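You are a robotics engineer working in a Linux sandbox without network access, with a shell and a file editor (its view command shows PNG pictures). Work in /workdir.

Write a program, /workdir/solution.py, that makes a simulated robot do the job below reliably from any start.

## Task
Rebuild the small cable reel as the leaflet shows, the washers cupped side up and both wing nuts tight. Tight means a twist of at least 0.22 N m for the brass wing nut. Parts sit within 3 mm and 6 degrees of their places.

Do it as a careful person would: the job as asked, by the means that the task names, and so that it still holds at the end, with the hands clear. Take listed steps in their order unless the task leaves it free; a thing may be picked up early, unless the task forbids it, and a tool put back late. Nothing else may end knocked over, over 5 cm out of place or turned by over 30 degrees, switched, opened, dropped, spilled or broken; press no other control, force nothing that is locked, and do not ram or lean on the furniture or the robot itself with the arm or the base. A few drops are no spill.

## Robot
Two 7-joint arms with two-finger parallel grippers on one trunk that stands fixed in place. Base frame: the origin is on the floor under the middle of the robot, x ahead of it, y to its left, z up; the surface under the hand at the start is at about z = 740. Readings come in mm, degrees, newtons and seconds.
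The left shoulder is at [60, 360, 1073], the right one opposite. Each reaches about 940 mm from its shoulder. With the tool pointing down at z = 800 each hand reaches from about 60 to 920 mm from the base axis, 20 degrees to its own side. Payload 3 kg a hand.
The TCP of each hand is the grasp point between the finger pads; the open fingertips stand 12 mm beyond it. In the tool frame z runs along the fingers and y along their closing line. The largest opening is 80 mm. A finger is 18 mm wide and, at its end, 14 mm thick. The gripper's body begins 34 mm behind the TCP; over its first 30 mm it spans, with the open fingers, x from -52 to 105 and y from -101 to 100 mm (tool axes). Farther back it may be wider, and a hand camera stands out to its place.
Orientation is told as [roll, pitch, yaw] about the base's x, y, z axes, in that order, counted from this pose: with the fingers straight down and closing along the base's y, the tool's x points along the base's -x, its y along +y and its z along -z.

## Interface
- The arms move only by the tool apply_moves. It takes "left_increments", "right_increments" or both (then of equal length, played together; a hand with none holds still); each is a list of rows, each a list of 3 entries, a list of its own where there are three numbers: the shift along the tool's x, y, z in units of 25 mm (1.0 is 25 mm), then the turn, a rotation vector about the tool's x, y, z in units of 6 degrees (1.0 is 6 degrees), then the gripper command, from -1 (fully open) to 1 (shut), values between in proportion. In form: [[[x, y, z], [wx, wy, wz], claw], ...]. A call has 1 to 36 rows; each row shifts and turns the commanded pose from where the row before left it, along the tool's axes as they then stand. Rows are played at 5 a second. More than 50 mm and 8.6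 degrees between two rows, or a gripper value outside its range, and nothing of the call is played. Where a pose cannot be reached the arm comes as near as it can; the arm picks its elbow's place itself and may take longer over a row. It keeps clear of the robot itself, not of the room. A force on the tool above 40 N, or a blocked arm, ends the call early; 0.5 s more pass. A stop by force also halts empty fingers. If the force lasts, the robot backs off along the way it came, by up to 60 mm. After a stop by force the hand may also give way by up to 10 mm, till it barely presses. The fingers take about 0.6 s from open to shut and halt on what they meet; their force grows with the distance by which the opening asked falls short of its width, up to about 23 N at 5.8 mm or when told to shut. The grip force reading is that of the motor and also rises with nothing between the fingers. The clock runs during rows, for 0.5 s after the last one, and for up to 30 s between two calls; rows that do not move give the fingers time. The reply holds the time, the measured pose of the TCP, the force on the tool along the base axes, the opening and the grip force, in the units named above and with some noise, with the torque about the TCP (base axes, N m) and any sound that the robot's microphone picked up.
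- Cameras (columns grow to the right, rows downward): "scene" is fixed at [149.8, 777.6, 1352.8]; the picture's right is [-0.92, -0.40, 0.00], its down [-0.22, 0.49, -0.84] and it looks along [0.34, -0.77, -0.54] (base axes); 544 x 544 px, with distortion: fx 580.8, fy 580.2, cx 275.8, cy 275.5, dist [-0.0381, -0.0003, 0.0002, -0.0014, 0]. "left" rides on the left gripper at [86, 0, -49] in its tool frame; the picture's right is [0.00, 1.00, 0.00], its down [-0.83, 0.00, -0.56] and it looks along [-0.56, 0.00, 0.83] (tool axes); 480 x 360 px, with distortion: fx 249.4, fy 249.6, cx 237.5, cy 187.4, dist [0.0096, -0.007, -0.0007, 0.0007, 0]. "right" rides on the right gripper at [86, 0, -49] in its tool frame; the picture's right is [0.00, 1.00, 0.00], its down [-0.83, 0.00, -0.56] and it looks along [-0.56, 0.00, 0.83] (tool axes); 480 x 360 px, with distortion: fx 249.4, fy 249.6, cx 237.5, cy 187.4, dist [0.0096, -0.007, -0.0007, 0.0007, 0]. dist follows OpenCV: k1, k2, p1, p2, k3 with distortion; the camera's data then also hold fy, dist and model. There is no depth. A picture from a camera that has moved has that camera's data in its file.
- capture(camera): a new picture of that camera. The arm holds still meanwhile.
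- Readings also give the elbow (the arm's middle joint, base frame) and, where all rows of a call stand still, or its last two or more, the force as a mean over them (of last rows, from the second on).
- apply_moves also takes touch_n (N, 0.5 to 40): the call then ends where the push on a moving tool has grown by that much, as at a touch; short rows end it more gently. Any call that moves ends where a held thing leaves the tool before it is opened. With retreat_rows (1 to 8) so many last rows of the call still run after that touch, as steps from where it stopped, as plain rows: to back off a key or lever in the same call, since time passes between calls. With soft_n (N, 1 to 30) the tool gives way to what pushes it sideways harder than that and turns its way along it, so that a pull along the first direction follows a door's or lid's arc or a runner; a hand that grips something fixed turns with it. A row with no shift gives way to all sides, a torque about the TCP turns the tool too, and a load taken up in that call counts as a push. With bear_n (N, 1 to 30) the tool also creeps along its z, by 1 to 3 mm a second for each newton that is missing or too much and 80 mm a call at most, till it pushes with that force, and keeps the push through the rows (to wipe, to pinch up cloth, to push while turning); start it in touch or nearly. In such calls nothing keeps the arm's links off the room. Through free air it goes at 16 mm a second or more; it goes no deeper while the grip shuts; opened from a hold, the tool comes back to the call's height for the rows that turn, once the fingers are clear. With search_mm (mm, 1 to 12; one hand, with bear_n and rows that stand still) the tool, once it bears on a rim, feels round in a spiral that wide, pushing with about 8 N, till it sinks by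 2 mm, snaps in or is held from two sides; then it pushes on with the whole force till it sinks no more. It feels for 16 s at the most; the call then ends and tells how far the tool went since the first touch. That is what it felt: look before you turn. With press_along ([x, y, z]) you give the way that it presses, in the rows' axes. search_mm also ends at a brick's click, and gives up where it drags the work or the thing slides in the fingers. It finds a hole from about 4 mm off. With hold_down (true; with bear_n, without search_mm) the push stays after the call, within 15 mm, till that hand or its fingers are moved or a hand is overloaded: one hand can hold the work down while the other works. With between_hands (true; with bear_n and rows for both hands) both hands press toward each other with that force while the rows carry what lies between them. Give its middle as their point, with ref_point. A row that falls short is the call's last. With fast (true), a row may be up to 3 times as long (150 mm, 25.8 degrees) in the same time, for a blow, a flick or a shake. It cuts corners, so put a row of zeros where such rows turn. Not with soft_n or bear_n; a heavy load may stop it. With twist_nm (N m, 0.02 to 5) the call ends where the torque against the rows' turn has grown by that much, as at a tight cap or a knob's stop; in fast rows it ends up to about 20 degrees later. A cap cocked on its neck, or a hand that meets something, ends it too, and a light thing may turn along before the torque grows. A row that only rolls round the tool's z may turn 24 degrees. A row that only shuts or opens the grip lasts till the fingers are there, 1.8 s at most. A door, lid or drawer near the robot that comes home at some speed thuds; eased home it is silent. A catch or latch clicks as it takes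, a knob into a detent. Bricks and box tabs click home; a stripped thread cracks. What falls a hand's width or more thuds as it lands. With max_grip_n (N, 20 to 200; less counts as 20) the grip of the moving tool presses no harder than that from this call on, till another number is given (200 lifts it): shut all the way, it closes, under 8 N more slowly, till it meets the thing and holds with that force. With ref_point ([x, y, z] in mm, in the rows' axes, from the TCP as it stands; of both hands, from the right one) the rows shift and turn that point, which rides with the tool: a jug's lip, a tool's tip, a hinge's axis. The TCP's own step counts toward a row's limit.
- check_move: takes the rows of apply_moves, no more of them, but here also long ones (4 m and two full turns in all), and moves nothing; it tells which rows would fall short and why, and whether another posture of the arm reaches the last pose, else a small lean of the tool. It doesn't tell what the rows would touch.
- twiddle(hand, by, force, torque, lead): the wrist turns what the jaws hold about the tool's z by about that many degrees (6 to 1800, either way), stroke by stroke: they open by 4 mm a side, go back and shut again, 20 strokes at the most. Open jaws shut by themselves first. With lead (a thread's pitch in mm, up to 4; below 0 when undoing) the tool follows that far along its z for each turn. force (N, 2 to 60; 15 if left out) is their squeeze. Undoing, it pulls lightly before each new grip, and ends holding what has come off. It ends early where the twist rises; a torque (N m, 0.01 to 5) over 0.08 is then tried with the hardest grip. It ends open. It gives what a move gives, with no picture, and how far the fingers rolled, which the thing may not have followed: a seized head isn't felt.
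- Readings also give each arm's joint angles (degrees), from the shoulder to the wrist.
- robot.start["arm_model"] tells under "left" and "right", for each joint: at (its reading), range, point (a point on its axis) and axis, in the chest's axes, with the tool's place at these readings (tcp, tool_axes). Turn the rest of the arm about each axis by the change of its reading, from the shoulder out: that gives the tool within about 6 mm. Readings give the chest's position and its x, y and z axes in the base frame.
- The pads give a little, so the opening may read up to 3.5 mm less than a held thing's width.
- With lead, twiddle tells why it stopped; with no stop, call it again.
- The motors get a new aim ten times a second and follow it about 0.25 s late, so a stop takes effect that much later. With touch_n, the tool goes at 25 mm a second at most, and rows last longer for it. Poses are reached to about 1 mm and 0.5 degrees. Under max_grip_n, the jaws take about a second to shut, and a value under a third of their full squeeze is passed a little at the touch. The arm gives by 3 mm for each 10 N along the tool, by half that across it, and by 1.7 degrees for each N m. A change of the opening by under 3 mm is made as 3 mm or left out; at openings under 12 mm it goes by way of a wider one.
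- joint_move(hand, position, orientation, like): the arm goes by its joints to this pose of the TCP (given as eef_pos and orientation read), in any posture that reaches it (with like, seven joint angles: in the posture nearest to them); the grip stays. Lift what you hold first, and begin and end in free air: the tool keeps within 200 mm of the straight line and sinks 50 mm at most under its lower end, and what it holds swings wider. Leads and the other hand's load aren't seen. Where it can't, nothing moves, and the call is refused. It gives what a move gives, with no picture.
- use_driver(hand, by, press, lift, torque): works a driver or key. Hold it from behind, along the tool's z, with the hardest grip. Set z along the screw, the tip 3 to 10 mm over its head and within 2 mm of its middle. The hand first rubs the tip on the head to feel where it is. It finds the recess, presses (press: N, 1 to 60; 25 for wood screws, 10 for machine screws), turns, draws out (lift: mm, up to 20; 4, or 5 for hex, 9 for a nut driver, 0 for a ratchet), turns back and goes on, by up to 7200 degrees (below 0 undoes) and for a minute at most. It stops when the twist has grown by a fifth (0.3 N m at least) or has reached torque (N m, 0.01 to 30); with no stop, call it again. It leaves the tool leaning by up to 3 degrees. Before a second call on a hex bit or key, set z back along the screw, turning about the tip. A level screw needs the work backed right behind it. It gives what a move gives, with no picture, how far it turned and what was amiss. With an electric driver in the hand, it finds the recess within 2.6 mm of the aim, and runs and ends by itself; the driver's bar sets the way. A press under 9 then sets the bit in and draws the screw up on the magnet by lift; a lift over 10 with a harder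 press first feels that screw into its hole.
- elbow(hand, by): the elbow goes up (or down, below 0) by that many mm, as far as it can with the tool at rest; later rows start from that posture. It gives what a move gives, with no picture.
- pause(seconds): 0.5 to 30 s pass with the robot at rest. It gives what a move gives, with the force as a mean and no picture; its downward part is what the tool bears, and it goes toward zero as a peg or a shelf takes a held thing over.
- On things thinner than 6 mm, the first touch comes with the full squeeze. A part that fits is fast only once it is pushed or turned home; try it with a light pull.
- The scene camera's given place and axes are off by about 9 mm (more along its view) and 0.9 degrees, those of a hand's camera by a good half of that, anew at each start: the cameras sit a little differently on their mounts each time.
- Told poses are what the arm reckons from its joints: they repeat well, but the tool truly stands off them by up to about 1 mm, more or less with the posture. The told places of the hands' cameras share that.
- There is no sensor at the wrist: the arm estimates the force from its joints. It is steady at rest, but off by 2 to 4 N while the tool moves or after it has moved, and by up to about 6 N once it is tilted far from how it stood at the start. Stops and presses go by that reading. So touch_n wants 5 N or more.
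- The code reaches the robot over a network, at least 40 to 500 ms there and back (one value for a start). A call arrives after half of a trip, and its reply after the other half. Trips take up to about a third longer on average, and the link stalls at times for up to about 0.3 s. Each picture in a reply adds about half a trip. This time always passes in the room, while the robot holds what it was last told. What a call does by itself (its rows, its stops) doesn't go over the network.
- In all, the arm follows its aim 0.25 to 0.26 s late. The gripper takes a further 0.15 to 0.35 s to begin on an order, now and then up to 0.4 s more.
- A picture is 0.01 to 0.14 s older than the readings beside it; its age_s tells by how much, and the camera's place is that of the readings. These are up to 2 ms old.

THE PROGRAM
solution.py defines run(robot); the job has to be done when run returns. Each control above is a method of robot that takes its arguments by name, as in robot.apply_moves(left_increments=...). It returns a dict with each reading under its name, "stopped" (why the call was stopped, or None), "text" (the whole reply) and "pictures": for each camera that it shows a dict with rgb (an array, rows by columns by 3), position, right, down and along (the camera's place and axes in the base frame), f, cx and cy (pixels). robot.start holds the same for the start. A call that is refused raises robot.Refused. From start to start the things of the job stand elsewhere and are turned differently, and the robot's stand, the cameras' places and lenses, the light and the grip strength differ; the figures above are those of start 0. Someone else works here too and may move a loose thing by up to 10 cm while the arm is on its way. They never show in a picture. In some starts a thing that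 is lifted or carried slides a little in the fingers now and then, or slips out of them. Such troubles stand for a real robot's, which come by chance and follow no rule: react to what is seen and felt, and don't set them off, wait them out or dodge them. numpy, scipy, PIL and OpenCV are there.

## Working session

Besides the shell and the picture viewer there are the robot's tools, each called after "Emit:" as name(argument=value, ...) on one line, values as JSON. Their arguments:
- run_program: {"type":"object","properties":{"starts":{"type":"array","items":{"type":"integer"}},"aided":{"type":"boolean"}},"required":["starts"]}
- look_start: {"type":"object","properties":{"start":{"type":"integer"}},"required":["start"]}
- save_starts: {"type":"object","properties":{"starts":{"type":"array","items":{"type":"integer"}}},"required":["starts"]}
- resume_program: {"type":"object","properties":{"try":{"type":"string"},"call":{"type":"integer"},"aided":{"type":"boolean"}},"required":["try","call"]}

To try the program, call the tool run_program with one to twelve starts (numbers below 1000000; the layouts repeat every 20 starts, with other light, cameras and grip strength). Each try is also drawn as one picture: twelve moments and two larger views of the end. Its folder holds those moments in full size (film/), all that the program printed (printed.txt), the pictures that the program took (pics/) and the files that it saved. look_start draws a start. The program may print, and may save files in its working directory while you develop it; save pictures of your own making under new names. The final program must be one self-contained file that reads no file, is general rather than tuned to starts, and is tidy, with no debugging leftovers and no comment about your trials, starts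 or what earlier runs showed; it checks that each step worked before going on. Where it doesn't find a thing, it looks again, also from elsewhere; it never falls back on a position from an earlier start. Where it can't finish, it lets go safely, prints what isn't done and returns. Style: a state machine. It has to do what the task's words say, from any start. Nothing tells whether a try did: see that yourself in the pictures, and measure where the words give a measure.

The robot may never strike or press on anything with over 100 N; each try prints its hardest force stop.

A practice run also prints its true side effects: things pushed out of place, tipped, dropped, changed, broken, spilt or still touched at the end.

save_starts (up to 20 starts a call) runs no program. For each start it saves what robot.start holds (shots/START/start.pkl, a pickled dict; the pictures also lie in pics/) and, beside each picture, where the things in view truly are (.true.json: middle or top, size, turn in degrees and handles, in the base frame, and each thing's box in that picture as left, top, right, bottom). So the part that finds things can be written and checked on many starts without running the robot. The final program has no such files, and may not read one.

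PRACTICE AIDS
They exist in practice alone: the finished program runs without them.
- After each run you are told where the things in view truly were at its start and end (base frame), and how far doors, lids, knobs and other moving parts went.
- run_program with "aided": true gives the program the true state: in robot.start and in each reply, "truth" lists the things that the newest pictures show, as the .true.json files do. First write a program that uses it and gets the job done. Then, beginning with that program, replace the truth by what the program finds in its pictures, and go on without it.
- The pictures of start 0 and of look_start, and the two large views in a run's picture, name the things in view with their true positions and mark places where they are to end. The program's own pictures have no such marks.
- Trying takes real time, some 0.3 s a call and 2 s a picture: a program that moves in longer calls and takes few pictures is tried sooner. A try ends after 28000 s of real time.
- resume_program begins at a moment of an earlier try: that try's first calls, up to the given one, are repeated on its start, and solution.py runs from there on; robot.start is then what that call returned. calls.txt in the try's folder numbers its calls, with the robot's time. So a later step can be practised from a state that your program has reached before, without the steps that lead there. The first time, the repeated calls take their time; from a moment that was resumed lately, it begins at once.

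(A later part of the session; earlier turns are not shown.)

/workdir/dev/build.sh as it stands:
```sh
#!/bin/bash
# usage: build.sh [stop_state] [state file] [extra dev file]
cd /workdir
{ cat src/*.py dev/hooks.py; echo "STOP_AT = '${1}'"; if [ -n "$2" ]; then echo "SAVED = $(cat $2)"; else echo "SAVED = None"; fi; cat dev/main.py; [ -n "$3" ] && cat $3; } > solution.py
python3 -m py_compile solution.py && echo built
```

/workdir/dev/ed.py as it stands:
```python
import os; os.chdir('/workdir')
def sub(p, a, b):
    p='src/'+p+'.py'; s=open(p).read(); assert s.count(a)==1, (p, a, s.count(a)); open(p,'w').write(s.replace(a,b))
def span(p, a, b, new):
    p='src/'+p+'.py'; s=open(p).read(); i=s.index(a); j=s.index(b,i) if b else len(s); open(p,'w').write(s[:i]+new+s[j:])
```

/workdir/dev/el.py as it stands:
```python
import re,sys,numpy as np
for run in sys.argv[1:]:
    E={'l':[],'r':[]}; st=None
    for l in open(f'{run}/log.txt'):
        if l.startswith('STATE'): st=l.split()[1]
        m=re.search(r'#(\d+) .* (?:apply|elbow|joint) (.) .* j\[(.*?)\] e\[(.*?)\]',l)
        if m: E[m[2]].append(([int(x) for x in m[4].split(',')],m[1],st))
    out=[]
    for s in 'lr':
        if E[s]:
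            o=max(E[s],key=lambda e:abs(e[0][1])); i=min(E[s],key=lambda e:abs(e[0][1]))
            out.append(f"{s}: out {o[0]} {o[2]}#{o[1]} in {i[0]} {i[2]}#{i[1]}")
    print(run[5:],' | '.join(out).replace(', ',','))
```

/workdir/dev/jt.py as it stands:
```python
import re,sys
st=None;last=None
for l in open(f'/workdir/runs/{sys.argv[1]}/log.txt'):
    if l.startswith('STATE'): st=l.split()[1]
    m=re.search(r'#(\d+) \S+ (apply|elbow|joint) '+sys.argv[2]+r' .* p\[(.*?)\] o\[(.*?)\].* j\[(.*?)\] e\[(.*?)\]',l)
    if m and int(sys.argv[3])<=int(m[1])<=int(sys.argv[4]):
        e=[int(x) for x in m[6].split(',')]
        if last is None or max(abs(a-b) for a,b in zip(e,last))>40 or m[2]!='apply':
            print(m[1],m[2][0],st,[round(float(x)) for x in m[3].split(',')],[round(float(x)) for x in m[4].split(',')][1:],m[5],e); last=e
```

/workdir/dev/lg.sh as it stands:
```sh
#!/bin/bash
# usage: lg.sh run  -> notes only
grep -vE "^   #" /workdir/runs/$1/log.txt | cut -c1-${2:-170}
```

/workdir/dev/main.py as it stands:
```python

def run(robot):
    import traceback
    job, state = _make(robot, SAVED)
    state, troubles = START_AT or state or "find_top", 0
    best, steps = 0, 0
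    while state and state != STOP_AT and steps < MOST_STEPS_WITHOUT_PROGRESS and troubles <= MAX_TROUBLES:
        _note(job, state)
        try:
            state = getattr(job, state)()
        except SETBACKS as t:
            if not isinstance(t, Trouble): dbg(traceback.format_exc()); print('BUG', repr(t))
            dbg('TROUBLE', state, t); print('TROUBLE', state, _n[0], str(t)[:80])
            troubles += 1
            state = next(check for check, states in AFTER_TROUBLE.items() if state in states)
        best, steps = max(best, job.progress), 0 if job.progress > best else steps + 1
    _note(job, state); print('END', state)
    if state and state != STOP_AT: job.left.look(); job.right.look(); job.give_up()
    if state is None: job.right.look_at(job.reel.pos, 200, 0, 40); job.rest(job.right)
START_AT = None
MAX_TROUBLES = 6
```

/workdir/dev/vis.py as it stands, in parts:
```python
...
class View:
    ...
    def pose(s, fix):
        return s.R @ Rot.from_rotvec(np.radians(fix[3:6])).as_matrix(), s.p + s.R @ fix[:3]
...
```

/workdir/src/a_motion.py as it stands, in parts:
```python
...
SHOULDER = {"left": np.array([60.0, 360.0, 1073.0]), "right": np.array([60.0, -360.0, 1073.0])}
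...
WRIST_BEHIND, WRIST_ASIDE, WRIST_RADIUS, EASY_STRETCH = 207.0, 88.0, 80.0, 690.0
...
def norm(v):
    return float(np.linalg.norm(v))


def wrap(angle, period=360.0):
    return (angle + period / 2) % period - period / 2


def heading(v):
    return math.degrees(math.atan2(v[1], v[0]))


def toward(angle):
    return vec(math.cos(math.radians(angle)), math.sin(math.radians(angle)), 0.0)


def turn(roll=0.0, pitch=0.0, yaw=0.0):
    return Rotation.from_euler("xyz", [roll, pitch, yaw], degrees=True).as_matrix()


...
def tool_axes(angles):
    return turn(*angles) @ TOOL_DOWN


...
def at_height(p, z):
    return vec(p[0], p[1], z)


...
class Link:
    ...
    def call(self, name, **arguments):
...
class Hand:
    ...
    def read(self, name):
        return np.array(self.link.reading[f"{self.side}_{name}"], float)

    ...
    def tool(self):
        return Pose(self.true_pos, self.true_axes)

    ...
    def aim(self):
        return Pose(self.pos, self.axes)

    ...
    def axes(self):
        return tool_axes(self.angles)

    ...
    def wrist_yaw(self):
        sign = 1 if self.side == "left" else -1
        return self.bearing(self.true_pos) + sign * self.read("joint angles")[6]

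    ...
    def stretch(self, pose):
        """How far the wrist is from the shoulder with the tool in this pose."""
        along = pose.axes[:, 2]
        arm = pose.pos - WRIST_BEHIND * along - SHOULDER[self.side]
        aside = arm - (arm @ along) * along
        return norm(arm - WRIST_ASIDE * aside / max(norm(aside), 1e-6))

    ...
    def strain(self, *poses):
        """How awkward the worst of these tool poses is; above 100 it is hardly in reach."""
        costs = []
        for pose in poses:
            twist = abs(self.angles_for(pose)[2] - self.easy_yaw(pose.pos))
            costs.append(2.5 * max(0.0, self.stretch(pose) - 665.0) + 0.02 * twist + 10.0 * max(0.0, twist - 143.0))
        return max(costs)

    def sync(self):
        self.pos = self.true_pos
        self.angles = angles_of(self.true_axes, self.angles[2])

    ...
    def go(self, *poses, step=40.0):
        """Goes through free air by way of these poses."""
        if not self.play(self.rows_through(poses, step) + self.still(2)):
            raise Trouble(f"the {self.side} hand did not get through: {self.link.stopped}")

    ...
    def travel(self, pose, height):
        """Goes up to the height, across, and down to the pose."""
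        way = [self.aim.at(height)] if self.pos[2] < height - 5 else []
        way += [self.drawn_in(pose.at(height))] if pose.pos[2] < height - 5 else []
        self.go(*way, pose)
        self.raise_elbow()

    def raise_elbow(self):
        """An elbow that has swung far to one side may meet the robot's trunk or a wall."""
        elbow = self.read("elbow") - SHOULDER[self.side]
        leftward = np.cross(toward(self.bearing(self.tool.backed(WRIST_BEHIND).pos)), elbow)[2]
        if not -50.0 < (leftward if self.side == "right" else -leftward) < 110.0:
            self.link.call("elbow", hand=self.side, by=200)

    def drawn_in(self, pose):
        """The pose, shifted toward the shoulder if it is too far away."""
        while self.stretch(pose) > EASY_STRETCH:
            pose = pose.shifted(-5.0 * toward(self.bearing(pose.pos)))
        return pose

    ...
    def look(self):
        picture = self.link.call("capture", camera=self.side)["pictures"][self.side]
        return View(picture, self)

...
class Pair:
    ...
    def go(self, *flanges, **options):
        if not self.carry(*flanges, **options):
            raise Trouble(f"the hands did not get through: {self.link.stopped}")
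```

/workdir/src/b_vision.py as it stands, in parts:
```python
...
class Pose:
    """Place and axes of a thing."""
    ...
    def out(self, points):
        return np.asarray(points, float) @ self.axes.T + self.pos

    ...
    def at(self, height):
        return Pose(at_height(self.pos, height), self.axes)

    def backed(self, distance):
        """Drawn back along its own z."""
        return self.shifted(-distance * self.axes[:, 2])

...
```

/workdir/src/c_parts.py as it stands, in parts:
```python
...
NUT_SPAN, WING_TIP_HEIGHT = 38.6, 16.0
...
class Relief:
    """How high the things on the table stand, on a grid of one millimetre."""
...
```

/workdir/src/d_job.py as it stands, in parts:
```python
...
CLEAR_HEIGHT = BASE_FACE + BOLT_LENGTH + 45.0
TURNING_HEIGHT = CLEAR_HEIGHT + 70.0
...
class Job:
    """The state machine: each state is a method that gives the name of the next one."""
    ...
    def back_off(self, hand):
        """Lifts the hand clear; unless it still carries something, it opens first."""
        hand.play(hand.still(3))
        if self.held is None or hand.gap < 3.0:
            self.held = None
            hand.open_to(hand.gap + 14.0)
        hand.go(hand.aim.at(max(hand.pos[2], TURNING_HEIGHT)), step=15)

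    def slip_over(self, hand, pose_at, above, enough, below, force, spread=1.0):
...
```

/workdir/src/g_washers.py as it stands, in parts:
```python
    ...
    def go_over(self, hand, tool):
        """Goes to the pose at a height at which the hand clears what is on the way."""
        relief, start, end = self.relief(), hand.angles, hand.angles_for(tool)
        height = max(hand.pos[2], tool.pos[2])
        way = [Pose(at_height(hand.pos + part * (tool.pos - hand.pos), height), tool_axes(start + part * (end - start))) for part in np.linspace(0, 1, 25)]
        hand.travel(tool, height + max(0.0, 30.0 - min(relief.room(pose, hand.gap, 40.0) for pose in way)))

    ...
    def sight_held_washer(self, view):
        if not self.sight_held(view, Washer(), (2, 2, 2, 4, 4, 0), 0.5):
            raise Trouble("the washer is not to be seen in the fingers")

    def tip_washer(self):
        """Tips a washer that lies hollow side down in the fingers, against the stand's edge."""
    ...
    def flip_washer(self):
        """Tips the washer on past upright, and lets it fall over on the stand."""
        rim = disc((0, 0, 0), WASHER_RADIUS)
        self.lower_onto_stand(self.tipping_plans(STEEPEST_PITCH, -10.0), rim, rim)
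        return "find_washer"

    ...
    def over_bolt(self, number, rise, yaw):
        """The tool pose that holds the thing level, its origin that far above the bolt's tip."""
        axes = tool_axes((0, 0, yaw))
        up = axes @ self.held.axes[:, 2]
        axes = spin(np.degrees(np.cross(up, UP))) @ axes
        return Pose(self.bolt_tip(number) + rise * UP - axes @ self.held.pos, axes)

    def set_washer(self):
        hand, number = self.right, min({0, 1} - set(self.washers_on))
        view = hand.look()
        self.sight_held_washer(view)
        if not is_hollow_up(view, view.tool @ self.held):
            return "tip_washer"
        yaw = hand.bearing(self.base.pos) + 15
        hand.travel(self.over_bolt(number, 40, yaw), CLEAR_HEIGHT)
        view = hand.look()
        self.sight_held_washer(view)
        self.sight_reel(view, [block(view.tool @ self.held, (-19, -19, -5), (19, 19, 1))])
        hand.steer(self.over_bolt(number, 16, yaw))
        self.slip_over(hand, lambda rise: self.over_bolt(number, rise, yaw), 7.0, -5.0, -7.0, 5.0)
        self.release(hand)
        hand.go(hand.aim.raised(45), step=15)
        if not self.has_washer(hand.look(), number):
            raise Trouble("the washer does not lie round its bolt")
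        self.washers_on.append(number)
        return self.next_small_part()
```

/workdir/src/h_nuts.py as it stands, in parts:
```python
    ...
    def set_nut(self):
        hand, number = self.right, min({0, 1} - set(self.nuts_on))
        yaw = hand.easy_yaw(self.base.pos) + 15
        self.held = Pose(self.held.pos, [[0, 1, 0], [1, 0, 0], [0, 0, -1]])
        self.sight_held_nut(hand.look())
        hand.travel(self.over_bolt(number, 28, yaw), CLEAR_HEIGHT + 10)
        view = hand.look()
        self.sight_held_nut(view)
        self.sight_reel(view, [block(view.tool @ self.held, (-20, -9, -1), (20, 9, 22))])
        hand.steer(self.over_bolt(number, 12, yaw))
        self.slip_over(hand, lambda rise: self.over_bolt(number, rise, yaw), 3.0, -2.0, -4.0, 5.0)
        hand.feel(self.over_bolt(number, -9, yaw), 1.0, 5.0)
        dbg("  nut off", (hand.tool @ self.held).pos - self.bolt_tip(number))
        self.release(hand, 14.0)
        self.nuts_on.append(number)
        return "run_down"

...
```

```bash
cd /workdir; python3 - <<'E'
exec(open('dev/ed.py').read())
span('a_motion','''    def raise_elbow''','''    def drawn_in''','''    def is_close(self, p):
        """Whether the arm has to fold up tight for this place."""
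        return norm((p - SHOULDER[self.side])[:2]) < 370.0

    def raise_elbow(self):
        """An elbow that has swung far to one side may meet the robot's trunk or a wall."""
        elbow = self.read("elbow") - SHOULDER[self.side]
        leftward = np.cross(toward(self.bearing(self.tool.backed(WRIST_BEHIND).pos)), elbow)[2]
        inward = leftward if self.side == "right" else -leftward
        if inward < -50.0 or (inward > 110.0 and not self.is_close(self.pos)):
            self.link.call("elbow", hand=self.side, by=200)

    def unwind(self, height):
        """Folding up winds the first and third joints against each other, and the elbow then swings wide.

        They are turned back where the upper arm stands upright, so that the tool stays where it is.
        """
        if abs(self.read("joint angles")[2]) > 55.0:
            bearing = self.bearing(self.pos)
            station = Pose(at_height(SHOULDER[self.side] + 505.0 * toward(bearing), height), tool_axes((0, 0, self.angles[2])))
            self.go(self.aim.at(min(self.pos[2] + 40.0, height)), station)
            joints = self.read("joint angles")
            like = [bearing, 0.0, 0.0, joints[3], 0.0, joints[5], (self.angles[2] - bearing) * (1 if self.side == "left" else -1)]
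            self.link.call("joint_move", hand=self.side, position=list(station.pos), orientation=[0.0, 0.0, wrap(self.angles[2])], like=like)
            self.angles[2] = self.wrist_yaw()
            self.sync()

''')
sub('g_washers','''        relief, start, end = self.relief(), hand.angles''','''        if not hand.is_close(tool.pos):
            hand.unwind(TURNING_HEIGHT)
        relief, start, end = self.relief(), hand.angles''')
sub('g_washers','hand.travel(self.over_bolt(number, 40, yaw), CLEAR_HEIGHT)','self.go_over(hand, self.over_bolt(number, 40, yaw))')
sub('h_nuts','hand.travel(self.over_bolt(number, 28, yaw), CLEAR_HEIGHT + 10)','self.go_over(hand, self.over_bolt(number, 28, yaw))')
sub('d_job','''        hand.go(hand.aim.at(max(hand.pos[2], TURNING_HEIGHT)), step=15)
''','''        hand.go(hand.aim.at(max(hand.pos[2], CLEAR_HEIGHT)), step=15)
        if self.top_on:
            hand.unwind(TURNING_HEIGHT)
        hand.go(hand.aim.at(max(hand.pos[2], TURNING_HEIGHT)), step=15)
''')
E
cat > dev/fw.py <<'E'
_sw = Job.set_washer
_c = [0]
def _set(self):
    global STEEPEST_PITCH
    _c[0] += 1
    if _c[0] == 1:
        self.sight_held_washer(self.right.look())
        self.tip_washer()
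        STEEPEST_PITCH = 62
        room = Relief.room; Relief.room = lambda *a: 10.0
        r = self.flip_washer()
        STEEPEST_PITCH = 56; Relief.room = room
        return r
    return _sw(self)
Job.set_washer = _set
E
dev/build.sh run_down runs/027_start5/state148.txt dev/fw.py
```

```text
built
```

Emit:
resume_program(try="027_start5", call=148, aided=true)

```text
start 5: the program ran to its end; ended at 530 s after 161 calls; force stops 0; side effects: none; picture: runs/038_start5/film.png
truly, at the start (base frame, mm): bolted reel flange middle [429.0, -28.0, 803.0], turned -24.0 degrees; reel stave middle [415.0, 357.0, 801.0], turned -7.0 degrees; reel stave middle [407.0, 289.0, 801.0], turned -7.0 degrees; reel stave middle [399.0, 221.0, 801.0], turned -7.0 degrees; reel stave middle [534.0, 343.0, 801.0], turned -7.0 degrees; reel stave middle [526.0, 275.0, 801.0], turned -7.0 degrees; reel stave middle [519.0, 208.0, 801.0], turned -7.0 degrees; loose reel flange middle [481.0, -335.0, 790.0], turned -104.0 degrees; cupped washer middle [348.0, -218.0, 761.0], turned -104.0 degrees; cupped washer middle [336.0, -269.0, 761.0], turned -104.0 degrees; brass wing nut middle [369.0, -395.0, 757.0], turned -129.0 degrees; brass wing nut middle [360.0, -326.0, 757.0], turned -180.0 degrees; leaflet middle [745.0, -95.0, 873.0], turned -93.0 degrees; stave board middle [467.0, 282.0, 750.0], turned -97.0 degrees; flange board middle [438.0, -324.0, 762.0], turned -104.0 degrees
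truly, at the end (base frame, mm): bolted reel flange middle [429.0, -29.0, 803.0], turned -25.0 degrees; reel stave middle [381.0, -62.0, 797.0], turned 35.0 degrees; reel stave middle [424.0, 29.0, 797.0], turned -85.0 degrees; reel stave middle [482.0, -54.0, 797.0], turned 155.0 degrees; reel stave middle [434.0, -87.0, 797.0], turned -85.0 degrees; reel stave middle [376.0, -4.0, 797.0], turned -25.0 degrees; reel stave middle [477.0, 4.0, 797.0], turned -145.0 degrees; loose reel flange middle [429.0, -29.0, 843.0], turned -25.0 degrees; cupped washer middle [399.0, -14.0, 851.0], turned -118.0 degrees; cupped washer middle [460.0, -44.0, 851.0], turned -108.0 degrees; brass wing nut middle [370.0, -396.0, 757.0], turned -129.0 degrees; brass wing nut middle [460.0, -43.0, 869.0], turned 12.0 degrees; leaflet middle [745.0, -95.0, 873.0], turned -93.0 degrees; stave board middle [467.0, 282.0, 750.0], turned -97.0 degrees; flange board middle [438.0, -327.0, 762.0], turned -104.0 degrees
END run_down
```

```bash
cd /workdir; python3 dev/jt.py 038_start5 r 0 400 | sed 's/, /,/g' | head -50; dev/lg.sh 038_start5 130 | grep "hollow\|NEW.*washer\|flip \|put \|TROUBLE\|leant\|refus"; python3 dev/el.py runs/038_start5
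```

```text
149 a find_washer [392,-338,994] [19,4] 32,-23,-28,150,-10,70,9 [33,-422,1392]
150 e find_washer [392,-338,994] [19,4] 17,-21,-13,150,-4,70,4 [30,-388,1397]
152 a take_washer [336,-270,806] [0,63] -59,-38,101,166,84,38,-100 [22,-140,1311]
160 a set_washer [538,-200,982] [0,63] -74,-41,86,130,48,63,-78 [82,-141,1314]
161 j set_washer [539,-199,981] [0,63] 10,0,8,133,0,47,-45 [136,-334,1390]
162 a set_washer [517,-293,807] [0,50] 5,17,2,144,-2,19,-40 [230,-340,1351]
167 a set_washer [484,-340,853] [0,114] -2,5,5,152,-1,23,-110 [169,-357,1381]
168 a set_washer [484,-340,853] [62,113] 21,15,2,146,-81,64,-22 [208,-301,1358]
170 a set_washer [484,-339,802] [62,113] 21,24,1,142,-84,63,-15 [249,-285,1329]
172 a set_washer [483,-339,863] [62,113] 21,13,2,147,-80,64,-22 [201,-303,1362]
173 a find_washer [388,-320,994] [19,7] 11,-21,-4,150,-1,70,1 [27,-373,1398]
175 a take_washer [477,-328,837] [0,49] 15,7,-10,153,4,20,-48 [181,-342,1376]
184 a tip_washer [515,-296,804] [0,50] 18,18,-9,145,8,18,-48 [228,-317,1350]
188 a flip_washer [478,-335,858] [0,113] 10,3,-7,153,1,24,-110 [160,-352,1384]
189 a flip_washer [479,-335,858] [56,113] 28,11,-7,148,-78,57,-25 [189,-303,1368]
191 a flip_washer [480,-335,807] [56,113] 30,21,-10,144,-80,54,-19 [230,-277,1340]
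193 a flip_washer [480,-335,866] [56,113] 30,10,-9,148,-77,57,-27 [182,-304,1371]
194 a find_washer [386,-321,992] [19,7] 22,-22,-15,150,-5,70,5 [30,-395,1396]
196 a take_washer [478,-336,836] [0,48] 26,8,-21,153,8,20,-51 [180,-334,1376]
204 a set_washer [461,-41,916] [1,57] 42,8,-3,134,0,40,-18 [156,-280,1375]
224 a find_washer [387,-322,994] [19,6] 23,-22,-16,150,-5,70,5 [29,-398,1396]
226 a take_washer [347,-219,806] [0,71] 44,4,-16,169,6,8,-49 [147,-307,1383]
230 a take_washer [348,-218,767] [0,71] 30,14,2,166,21,-1,-60 [196,-279,1359]
234 a set_washer [400,-12,909] [2,57] 52,6,-6,138,0,39,-11 [137,-277,1379]
242 a find_nut [386,-320,995] [19,7] 30,-23,-23,150,-8,71,8 [32,-413,1394]
244 a take_nut [367,-326,833] [4,6] 32,-5,-28,170,-8,20,6 [117,-371,1394]
248 a take_nut [362,-328,795] [0,0] 28,6,-16,171,20,4,-8 [168,-328,1380]
251 a take_nut [363,-330,762] [0,0] 9,15,5,167,33,-3,-19 [219,-326,1356]
256 a lay_nut [462,-313,851] [0,139] 46,4,-38,155,5,22,-136 [156,-334,1384]
259 a lay_nut [462,-312,798] [0,140] 40,16,-27,153,28,15,-154 [204,-289,1358]
261 a lay_nut [462,-312,858] [0,140] 48,2,-40,155,4,23,-136 [150,-340,1386]
266 a take_nut [437,-316,822] [-18,50] 99,-30,-107,158,-131,31,64 [166,-526,1333]
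267 e take_nut [437,-315,822] [-18,50] 123,-14,-125,154,-139,18,85 [184,-425,1368]
275 a stand_nut [561,-305,982] [0,51] 140,1,-133,133,0,48,-45 [138,-348,1390]
276 j stand_nut [562,-304,980] [0,51] 139,1,-133,134,1,47,-45 [139,-348,1390]
277 a stand_nut [475,-322,854] [0,113] 126,-8,-124,153,-16,24,-96 [167,-390,1380]
278 a stand_nut [476,-322,854] [56,114] 146,-22,-124,147,-86,74,-23 [230,-391,1350]
279 e stand_nut [476,-322,853] [56,114] 152,-19,-129,147,-84,71,-23 [224,-376,1355]
280 a stand_nut [475,-322,821] [56,114] 149,-30,-127,145,-91,79,-19 [265,-406,1323]
284 a take_nut [564,-314,980] [0,112] 99,-44,-87,129,-50,66,-72 [175,-563,1302]
285 j take_nut [563,-315,981] [0,113] 12,-1,-7,134,0,46,-108 [139,-353,1390]
290 a take_nut [475,-321,835] [0,111] -2,8,6,152,-3,22,-104 [183,-354,1376]
297 a set_nut [461,-42,914] [1,102] 15,9,23,133,-6,40,-59 [172,-296,1373]
   NEW 151 cupped washer [ 348. -218.  761.] -104.0 0
   NEW 151 cupped washer [ 336. -269.  761.] -104.0 0
   NEW 159 cupped washer [ 336. -269.  786.] -103.0 0
  flip [ 517.4 -292.5  777.3] [1.1 3.8 3.6] 43.44
  put 0.0 [ 483.87 -339.63  803.35] [ -0.   62.  113.4] 346.98 10.0
   NEW 174 cupped washer [ 479. -328.  786.] 98.0 180
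   NEW 182 cupped washer [ 479. -328.  812.] 98.0 180
  hollow [0.04, 0.01, 0.06, 0.02, 0.08, 0.03, 0.46, 0.65, 0.55, 0.46, 0.48]
  flip [ 515.5 -295.1  785.5] [ 1.9 -0.9  4.8] 42.88
  put 0.0 [ 479.82 -334.98  808.85] [  0.   56.  113.2] 336.71 6.26
   NEW 195 cupped washer [ 481. -336.  786.] -116.0 0
   NEW 203 cupped washer [ 481. -336.  811.] -116.0 0
  hollow [0.34, 0.38, 0.37, 0.38, 0.7, 0.29, 0.1, 0.06, 0.02, 0.01, 0.01]
   NEW 233 cupped washer [ 347. -219.  786.] -104.0 0
  hollow [0.2, 0.27, 0.28, 0.38, 0.65, 0.15, 0.06, 0.05, 0.13, 0.13, 0.1]
  put 0.04 [ 462.33 -312.51  799.64] [ -0.01   0.   140.  ] 323.96 3.63
  put 0.0 [ 475.54 -322.23  803.02] [ -0.    56.   113.15] 340.78 0.02
038_start5 r: out [175,-563,1302] take_nut#284 in [50,-109,1282] take_washer#156
```

```bash
cd /workdir; grep -A3 -E "#(161|276|285) " runs/038_start5/log.txt | cut -c1-420 | grep -v "^   #.*apply"; sed -n '274,277p' runs/038_start5/calls.txt
```

```text
   #161 t273.2 joint r n0 p[538.9,-199.2,981.3] o[0.0,0.1,63.1] F[-1.3,0.6,-1.0] T[-0.1,-0.13,-0.08] g34.0/33.1 j[10,0,8,133,0,47,-45] e[136,-334,1390] {'hand': 'right', 'position': [538.7, -199.1, 981.0], 'orientation': [0.0, 0.0, 63.1], 'like': [18.6, 0.0, 0.0, 130.3, 0.0, 62.7, -44.5]}
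--
   #276 t471.0 joint r n0 p[561.6,-304.1,980.3] o[-0.1,-0.1,50.7] F[-1.4,0.4,0.5] T[-0.02,-0.21,-0.14] g37.8/33.3 j[139,1,-133,134,1,47,-45] e[139,-348,1390] {'hand': 'right', 'position': [561.9, -303.8, 981.0], 'orientation': [0.0, 0.0, 50.9], 'like': [6.4, 0.0, 0.0, 133.4, 0.0, 47.5, -44.5]}
   #279 t477.8 elbow r n0 p[475.6,-322.2,853.4] o[0.4,55.8,113.7] F[-3.6,4.9,2.0] T[0.0,-0.18,0.08] g37.8/33.1 j[152,-19,-129,147,-84,71,-23] e[224,-376,1355] {'hand': 'right', 'by': 200}
--
   #285 t492.6 joint r n0 p[562.8,-314.7,980.9] o[-0.3,0.1,112.7] F[-1.5,1.7,-0.5] T[-0.21,-0.14,0.0] g53.8/0.2 j[12,-1,-7,134,0,46,-108] e[139,-353,1390] {'hand': 'right', 'position': [563.0, -314.7, 981.0], 'orientation': [0.0, 0.0, 112.7], 'like': [5.1, 0.0, 0.0, 129.4, 0.0, 65.5, -107.6]}
   #287 capture right
   NEW 287 brass wing nut [ 475. -321.  794.] 21.0 0
274 463.1 s check_move
275 466.4 s apply_moves
276 471.0 s joint_move
277 474.4 s apply_moves
```

```bash
cd /workdir; cat > solution.py <<'E'
def run(robot):
    def jm(p,like):
        try:
            r=robot.joint_move(hand='right',position=p,orientation=[0,0,50.9],like=like)
            print(r['clock'],r['right_joint angles'],r['right_elbow'],[l[:200] for l in r['text'].split('\n') if not l.startswith(('left','right_','chest','clock'))])
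        except robot.Refused as e: print('refused',e)
    print(robot.start['clock'],robot.start['right_joint angles'])
    jm([561.9,-303.8,981],[6.4,0,0,133.4,0,47.5,-44.5])
    jm([561.9,-303.8,981],[6.4,0,0,133.4,0,47.5,-44.5])
    jm([600,-300,981],[6.4,6,0,128,0,47.5,-44.5])
E
```

```text
(no output)
```

Emit:
resume_program(try="038_start5", call=275)

```text
start 5: the program ran to its end; ended at 467 s after 3 calls; force stops 0; side effects: none; picture: runs/039_start5/film.png
truly, at the start (base frame, mm): bolted reel flange middle [429.0, -28.0, 803.0], turned -24.0 degrees; reel stave middle [415.0, 357.0, 801.0], turned -7.0 degrees; reel stave middle [407.0, 289.0, 801.0], turned -7.0 degrees; reel stave middle [399.0, 221.0, 801.0], turned -7.0 degrees; reel stave middle [534.0, 343.0, 801.0], turned -7.0 degrees; reel stave middle [526.0, 275.0, 801.0], turned -7.0 degrees; reel stave middle [519.0, 208.0, 801.0], turned -7.0 degrees; loose reel flange middle [481.0, -335.0, 790.0], turned -104.0 degrees; cupped washer middle [348.0, -218.0, 761.0], turned -104.0 degrees; cupped washer middle [336.0, -269.0, 761.0], turned -104.0 degrees; brass wing nut middle [369.0, -395.0, 757.0], turned -129.0 degrees; brass wing nut middle [360.0, -326.0, 757.0], turned -180.0 degrees; leaflet middle [745.0, -95.0, 873.0], turned -93.0 degrees; stave board middle [467.0, 282.0, 750.0], turned -97.0 degrees; flange board middle [438.0, -324.0, 762.0], turned -104.0 degrees
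truly, at the end (base frame, mm): bolted reel flange middle [429.0, -28.0, 803.0], turned -24.0 degrees; reel stave middle [382.0, -61.0, 797.0], turned 35.0 degrees; reel stave middle [423.0, 30.0, 797.0], turned -85.0 degrees; reel stave middle [482.0, -52.0, 797.0], turned 155.0 degrees; reel stave middle [435.0, -85.0, 797.0], turned -85.0 degrees; reel stave middle [376.0, -3.0, 797.0], turned -25.0 degrees; reel stave middle [477.0, 6.0, 797.0], turned -144.0 degrees; loose reel flange middle [429.0, -27.0, 843.0], turned -25.0 degrees; cupped washer middle [347.0, -220.0, 761.0], turned -104.0 degrees; cupped washer middle [470.0, -412.0, 751.0], turned 179.0 degrees; brass wing nut middle [368.0, -395.0, 757.0], turned -130.0 degrees; brass wing nut middle [361.0, -328.0, 757.0], turned -180.0 degrees; flange board middle [436.0, -327.0, 762.0], turned -104.0 degrees; leaflet middle [745.0, -95.0, 873.0], turned -93.0 degrees; stave board middle [467.0, 282.0, 750.0], turned -97.0 degrees
464.1 [13.4, -2.4, -7.1, 132.9, -0.4, 49.5, -43.9]
465.2 [13.4, -0.5, -7.0, 133.4, -0.1, 47.1, -44.4] [138.9, -351.1, 1389.9] []
466.3 [13.4, -0.4, -7.0, 133.4, -0.1, 47.0, -44.4] [140.1, -351.1, 1390.0] []
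467.3 [13.1, 5.6, -6.9, 125.7, 0.9, 48.9, -45.3] [172.1, -344.1, 1379.0] []
```

```bash
cd /workdir; cat > solution.py <<'E'
def run(robot):
    def jm(p,like):
        try:
            r=robot.joint_move(hand='right',position=p,orientation=[0,0,50.9],like=like)
            print(r['clock'],r['right_joint angles'],r['right_elbow'],[l[:200] for l in r['text'].split('\n') if not l.startswith(('left','right_','chest','clock','truth'))])
        except robot.Refused as e: print('refused',e)
    P=[561.9,-303.8,981]
    jm(P,[6.4,0,0,133.4,0,47.5,-44.5])
    for k in (139,100,-140,70):
      jm(P,[k,0,6-k,133.4,0,47.5,-44.5])
      jm(P,[6.4,0,0,133.4,0,47.5,-44.5])
    jm([600,-300,981],[6.4,6,0,128,0,47.5,-44.5])
E
```

```text
(no output)
```

Emit:
run_program(starts=[5], aided=true)

```text
start 5: the program ran to its end; ended at 26 s after 10 calls; force stops 0; side effects: none; picture: runs/040_start5/film.png
truly, at the start (base frame, mm): bolted reel flange middle [429.0, -28.0, 803.0], turned -24.0 degrees; reel stave middle [415.0, 357.0, 801.0], turned -7.0 degrees; reel stave middle [407.0, 289.0, 801.0], turned -7.0 degrees; reel stave middle [399.0, 221.0, 801.0], turned -7.0 degrees; reel stave middle [534.0, 343.0, 801.0], turned -7.0 degrees; reel stave middle [526.0, 275.0, 801.0], turned -7.0 degrees; reel stave middle [519.0, 208.0, 801.0], turned -7.0 degrees; loose reel flange middle [481.0, -335.0, 790.0], turned -104.0 degrees; cupped washer middle [348.0, -218.0, 761.0], turned -104.0 degrees; cupped washer middle [336.0, -269.0, 761.0], turned -104.0 degrees; brass wing nut middle [369.0, -395.0, 757.0], turned -129.0 degrees; brass wing nut middle [360.0, -326.0, 757.0], turned -180.0 degrees; leaflet middle [745.0, -95.0, 873.0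], turned -93.0 degrees; stave board middle [467.0, 282.0, 750.0], turned -97.0 degrees; flange board middle [438.0, -324.0, 762.0], turned -104.0 degrees
truly, at the end (base frame, mm): bolted reel flange middle [429.0, -28.0, 803.0], turned -24.0 degrees; reel stave middle [415.0, 357.0, 801.0], turned -7.0 degrees; reel stave middle [407.0, 289.0, 801.0], turned -7.0 degrees; reel stave middle [399.0, 221.0, 801.0], turned -7.0 degrees; reel stave middle [534.0, 343.0, 801.0], turned -7.0 degrees; reel stave middle [526.0, 275.0, 801.0], turned -7.0 degrees; reel stave middle [519.0, 208.0, 801.0], turned -7.0 degrees; loose reel flange middle [481.0, -335.0, 790.0], turned -104.0 degrees; cupped washer middle [348.0, -218.0, 761.0], turned -104.0 degrees; cupped washer middle [336.0, -269.0, 761.0], turned -104.0 degrees; brass wing nut middle [369.0, -395.0, 757.0], turned -129.0 degrees; brass wing nut middle [360.0, -326.0, 757.0], turned -180.0 degrees; flange board middle [438.0, -324.0, 762.0], turned -104.0 degrees; leaflet middle [745.0, -95.0, 873.0], turned -93.0 degrees; stave board middle [467.0, 282.0, 750.0], turned -97.0 degrees
2.4 [7.4, -0.3, -1.0, 133.4, 0.0, 47.2, -44.5] [140.0, -351.1, 1389.0] []
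6.7 [7.4, -0.5, -1.0, 133.4, 0.0, 47.3, -44.4] [138.9, -351.1, 1389.8] []
7.5 [7.4, -0.5, -1.0, 133.4, 0.0, 47.3, -44.4] [138.9, -351.1, 1389.8] []
10.9 [98.2, 7.1, -92.4, 133.1, 9.5, 48.0, -51.4] [136.0, -313.0, 1387.1] []
14.4 [31.7, -0.4, -25.3, 133.3, -0.2, 47.3, -44.3] [140.0, -352.0, 1389.8] []
19.8 [31.6, -0.5, -25.2, 133.4, -0.3, 47.3, -44.2] [138.9, -352.1, 1389.8] []
21.3 [31.6, -0.5, -25.2, 133.4, -0.3, 47.3, -44.2] [138.9, -352.1, 1389.8] []
23.2 [31.6, -0.5, -25.2, 133.4, -0.3, 47.3, -44.2] [138.9, -352.1, 1389.8] []
24.7 [31.6, -0.5, -25.2, 133.4, -0.3, 47.3, -44.2] [138.9, -352.1, 1389.8] []
26.2 [6.5, 5.6, -0.1, 125.8, 0.2, 48.6, -44.7] [172.0, -347.8, 1380.1] []
```

```bash
cd /workdir; python3 - <<'E'
exec(open('dev/ed.py').read())
span('a_motion','''    def unwind''','''    def drawn_in''','''    def unwind(self, lowest):
        """Folding up winds the first and third joints against each other, after which the elbow swings wide; turns them back."""
        if abs(self.read("joint angles")[2]) > 55.0:
            self.go(self.aim.at(max(self.pos[2], lowest)))
            bearing, yaw = self.bearing(self.pos), self.angles[2]
            station = at_height(SHOULDER[self.side] + 550.0 * toward(bearing), lowest + 90.0)
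            like = [bearing, 7.0, 0.0, 122.0, 0.0, 51.0, yaw - bearing if self.side == "left" else bearing - yaw]
            self.link.call("joint_move", hand=self.side, position=list(station), orientation=[0.0, 0.0, wrap(yaw)], like=like)
            self.angles[2] = self.wrist_yaw()
            self.sync()

''')
sub('a_motion','''            costs.append(2.5 * max(0.0, self.stretch(pose) - 665.0) + 0.02 * twist + 10.0 * max(0.0, twist - 143.0))
''','''            outward = math.degrees(math.asin(pose.axes[:, 2] @ toward(self.bearing(pose.pos))))
            wrist_bend = max(0.0, 0.14 * (norm((pose.pos - SHOULDER[self.side])[:2]) - 330.0))
            costs.append(2.5 * max(0.0, self.stretch(pose) - 665.0) + 0.02 * twist + 10.0 * max(0.0, twist - 143.0) + max(0.0, outward - wrist_bend))
''')
sub('g_washers','hand.unwind(TURNING_HEIGHT)','hand.unwind(CLEAR_HEIGHT)')
sub('d_job','''        hand.go(hand.aim.at(max(hand.pos[2], CLEAR_HEIGHT)), step=15)
        if self.top_on:
            hand.unwind(TURNING_HEIGHT)
''','''        if self.top_on:
            hand.unwind(CLEAR_HEIGHT)
''')
E
grep -n "regrip" src/h_nuts.py
```

```text
101:            regrip = Pose((tool @ self.held).out((0, 0, WING_TIP_HEIGHT)), tool_axes((0, 0, heading(nut.axes[:, 2]) + 180)))
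102:            plans.append((2 * hand.strain(regrip) + max(0.0, -5.0 - relief.room(regrip, 50.0)), tool))
```

```bash
cd /workdir; python3 - <<'E'
exec(open('dev/ed.py').read())
sub('h_nuts','''            regrip = Pose((tool @ self.held).out((0, 0, WING_TIP_HEIGHT)), tool_axes((0, 0, heading(nut.axes[:, 2]) + 180)))
''','''            down = -np.sign(nut.axes[2, 1]) * nut.axes[:, 1]
            regrip = np.c_[nut.axes[:, 2], np.cross(down, nut.axes[:, 2]), down] @ turn(pitch=-20)
            regrip = Pose((tool @ self.held).out((0, 0, WING_TIP_HEIGHT)), regrip)
''')
E
dev/build.sh
```

```text
built
```

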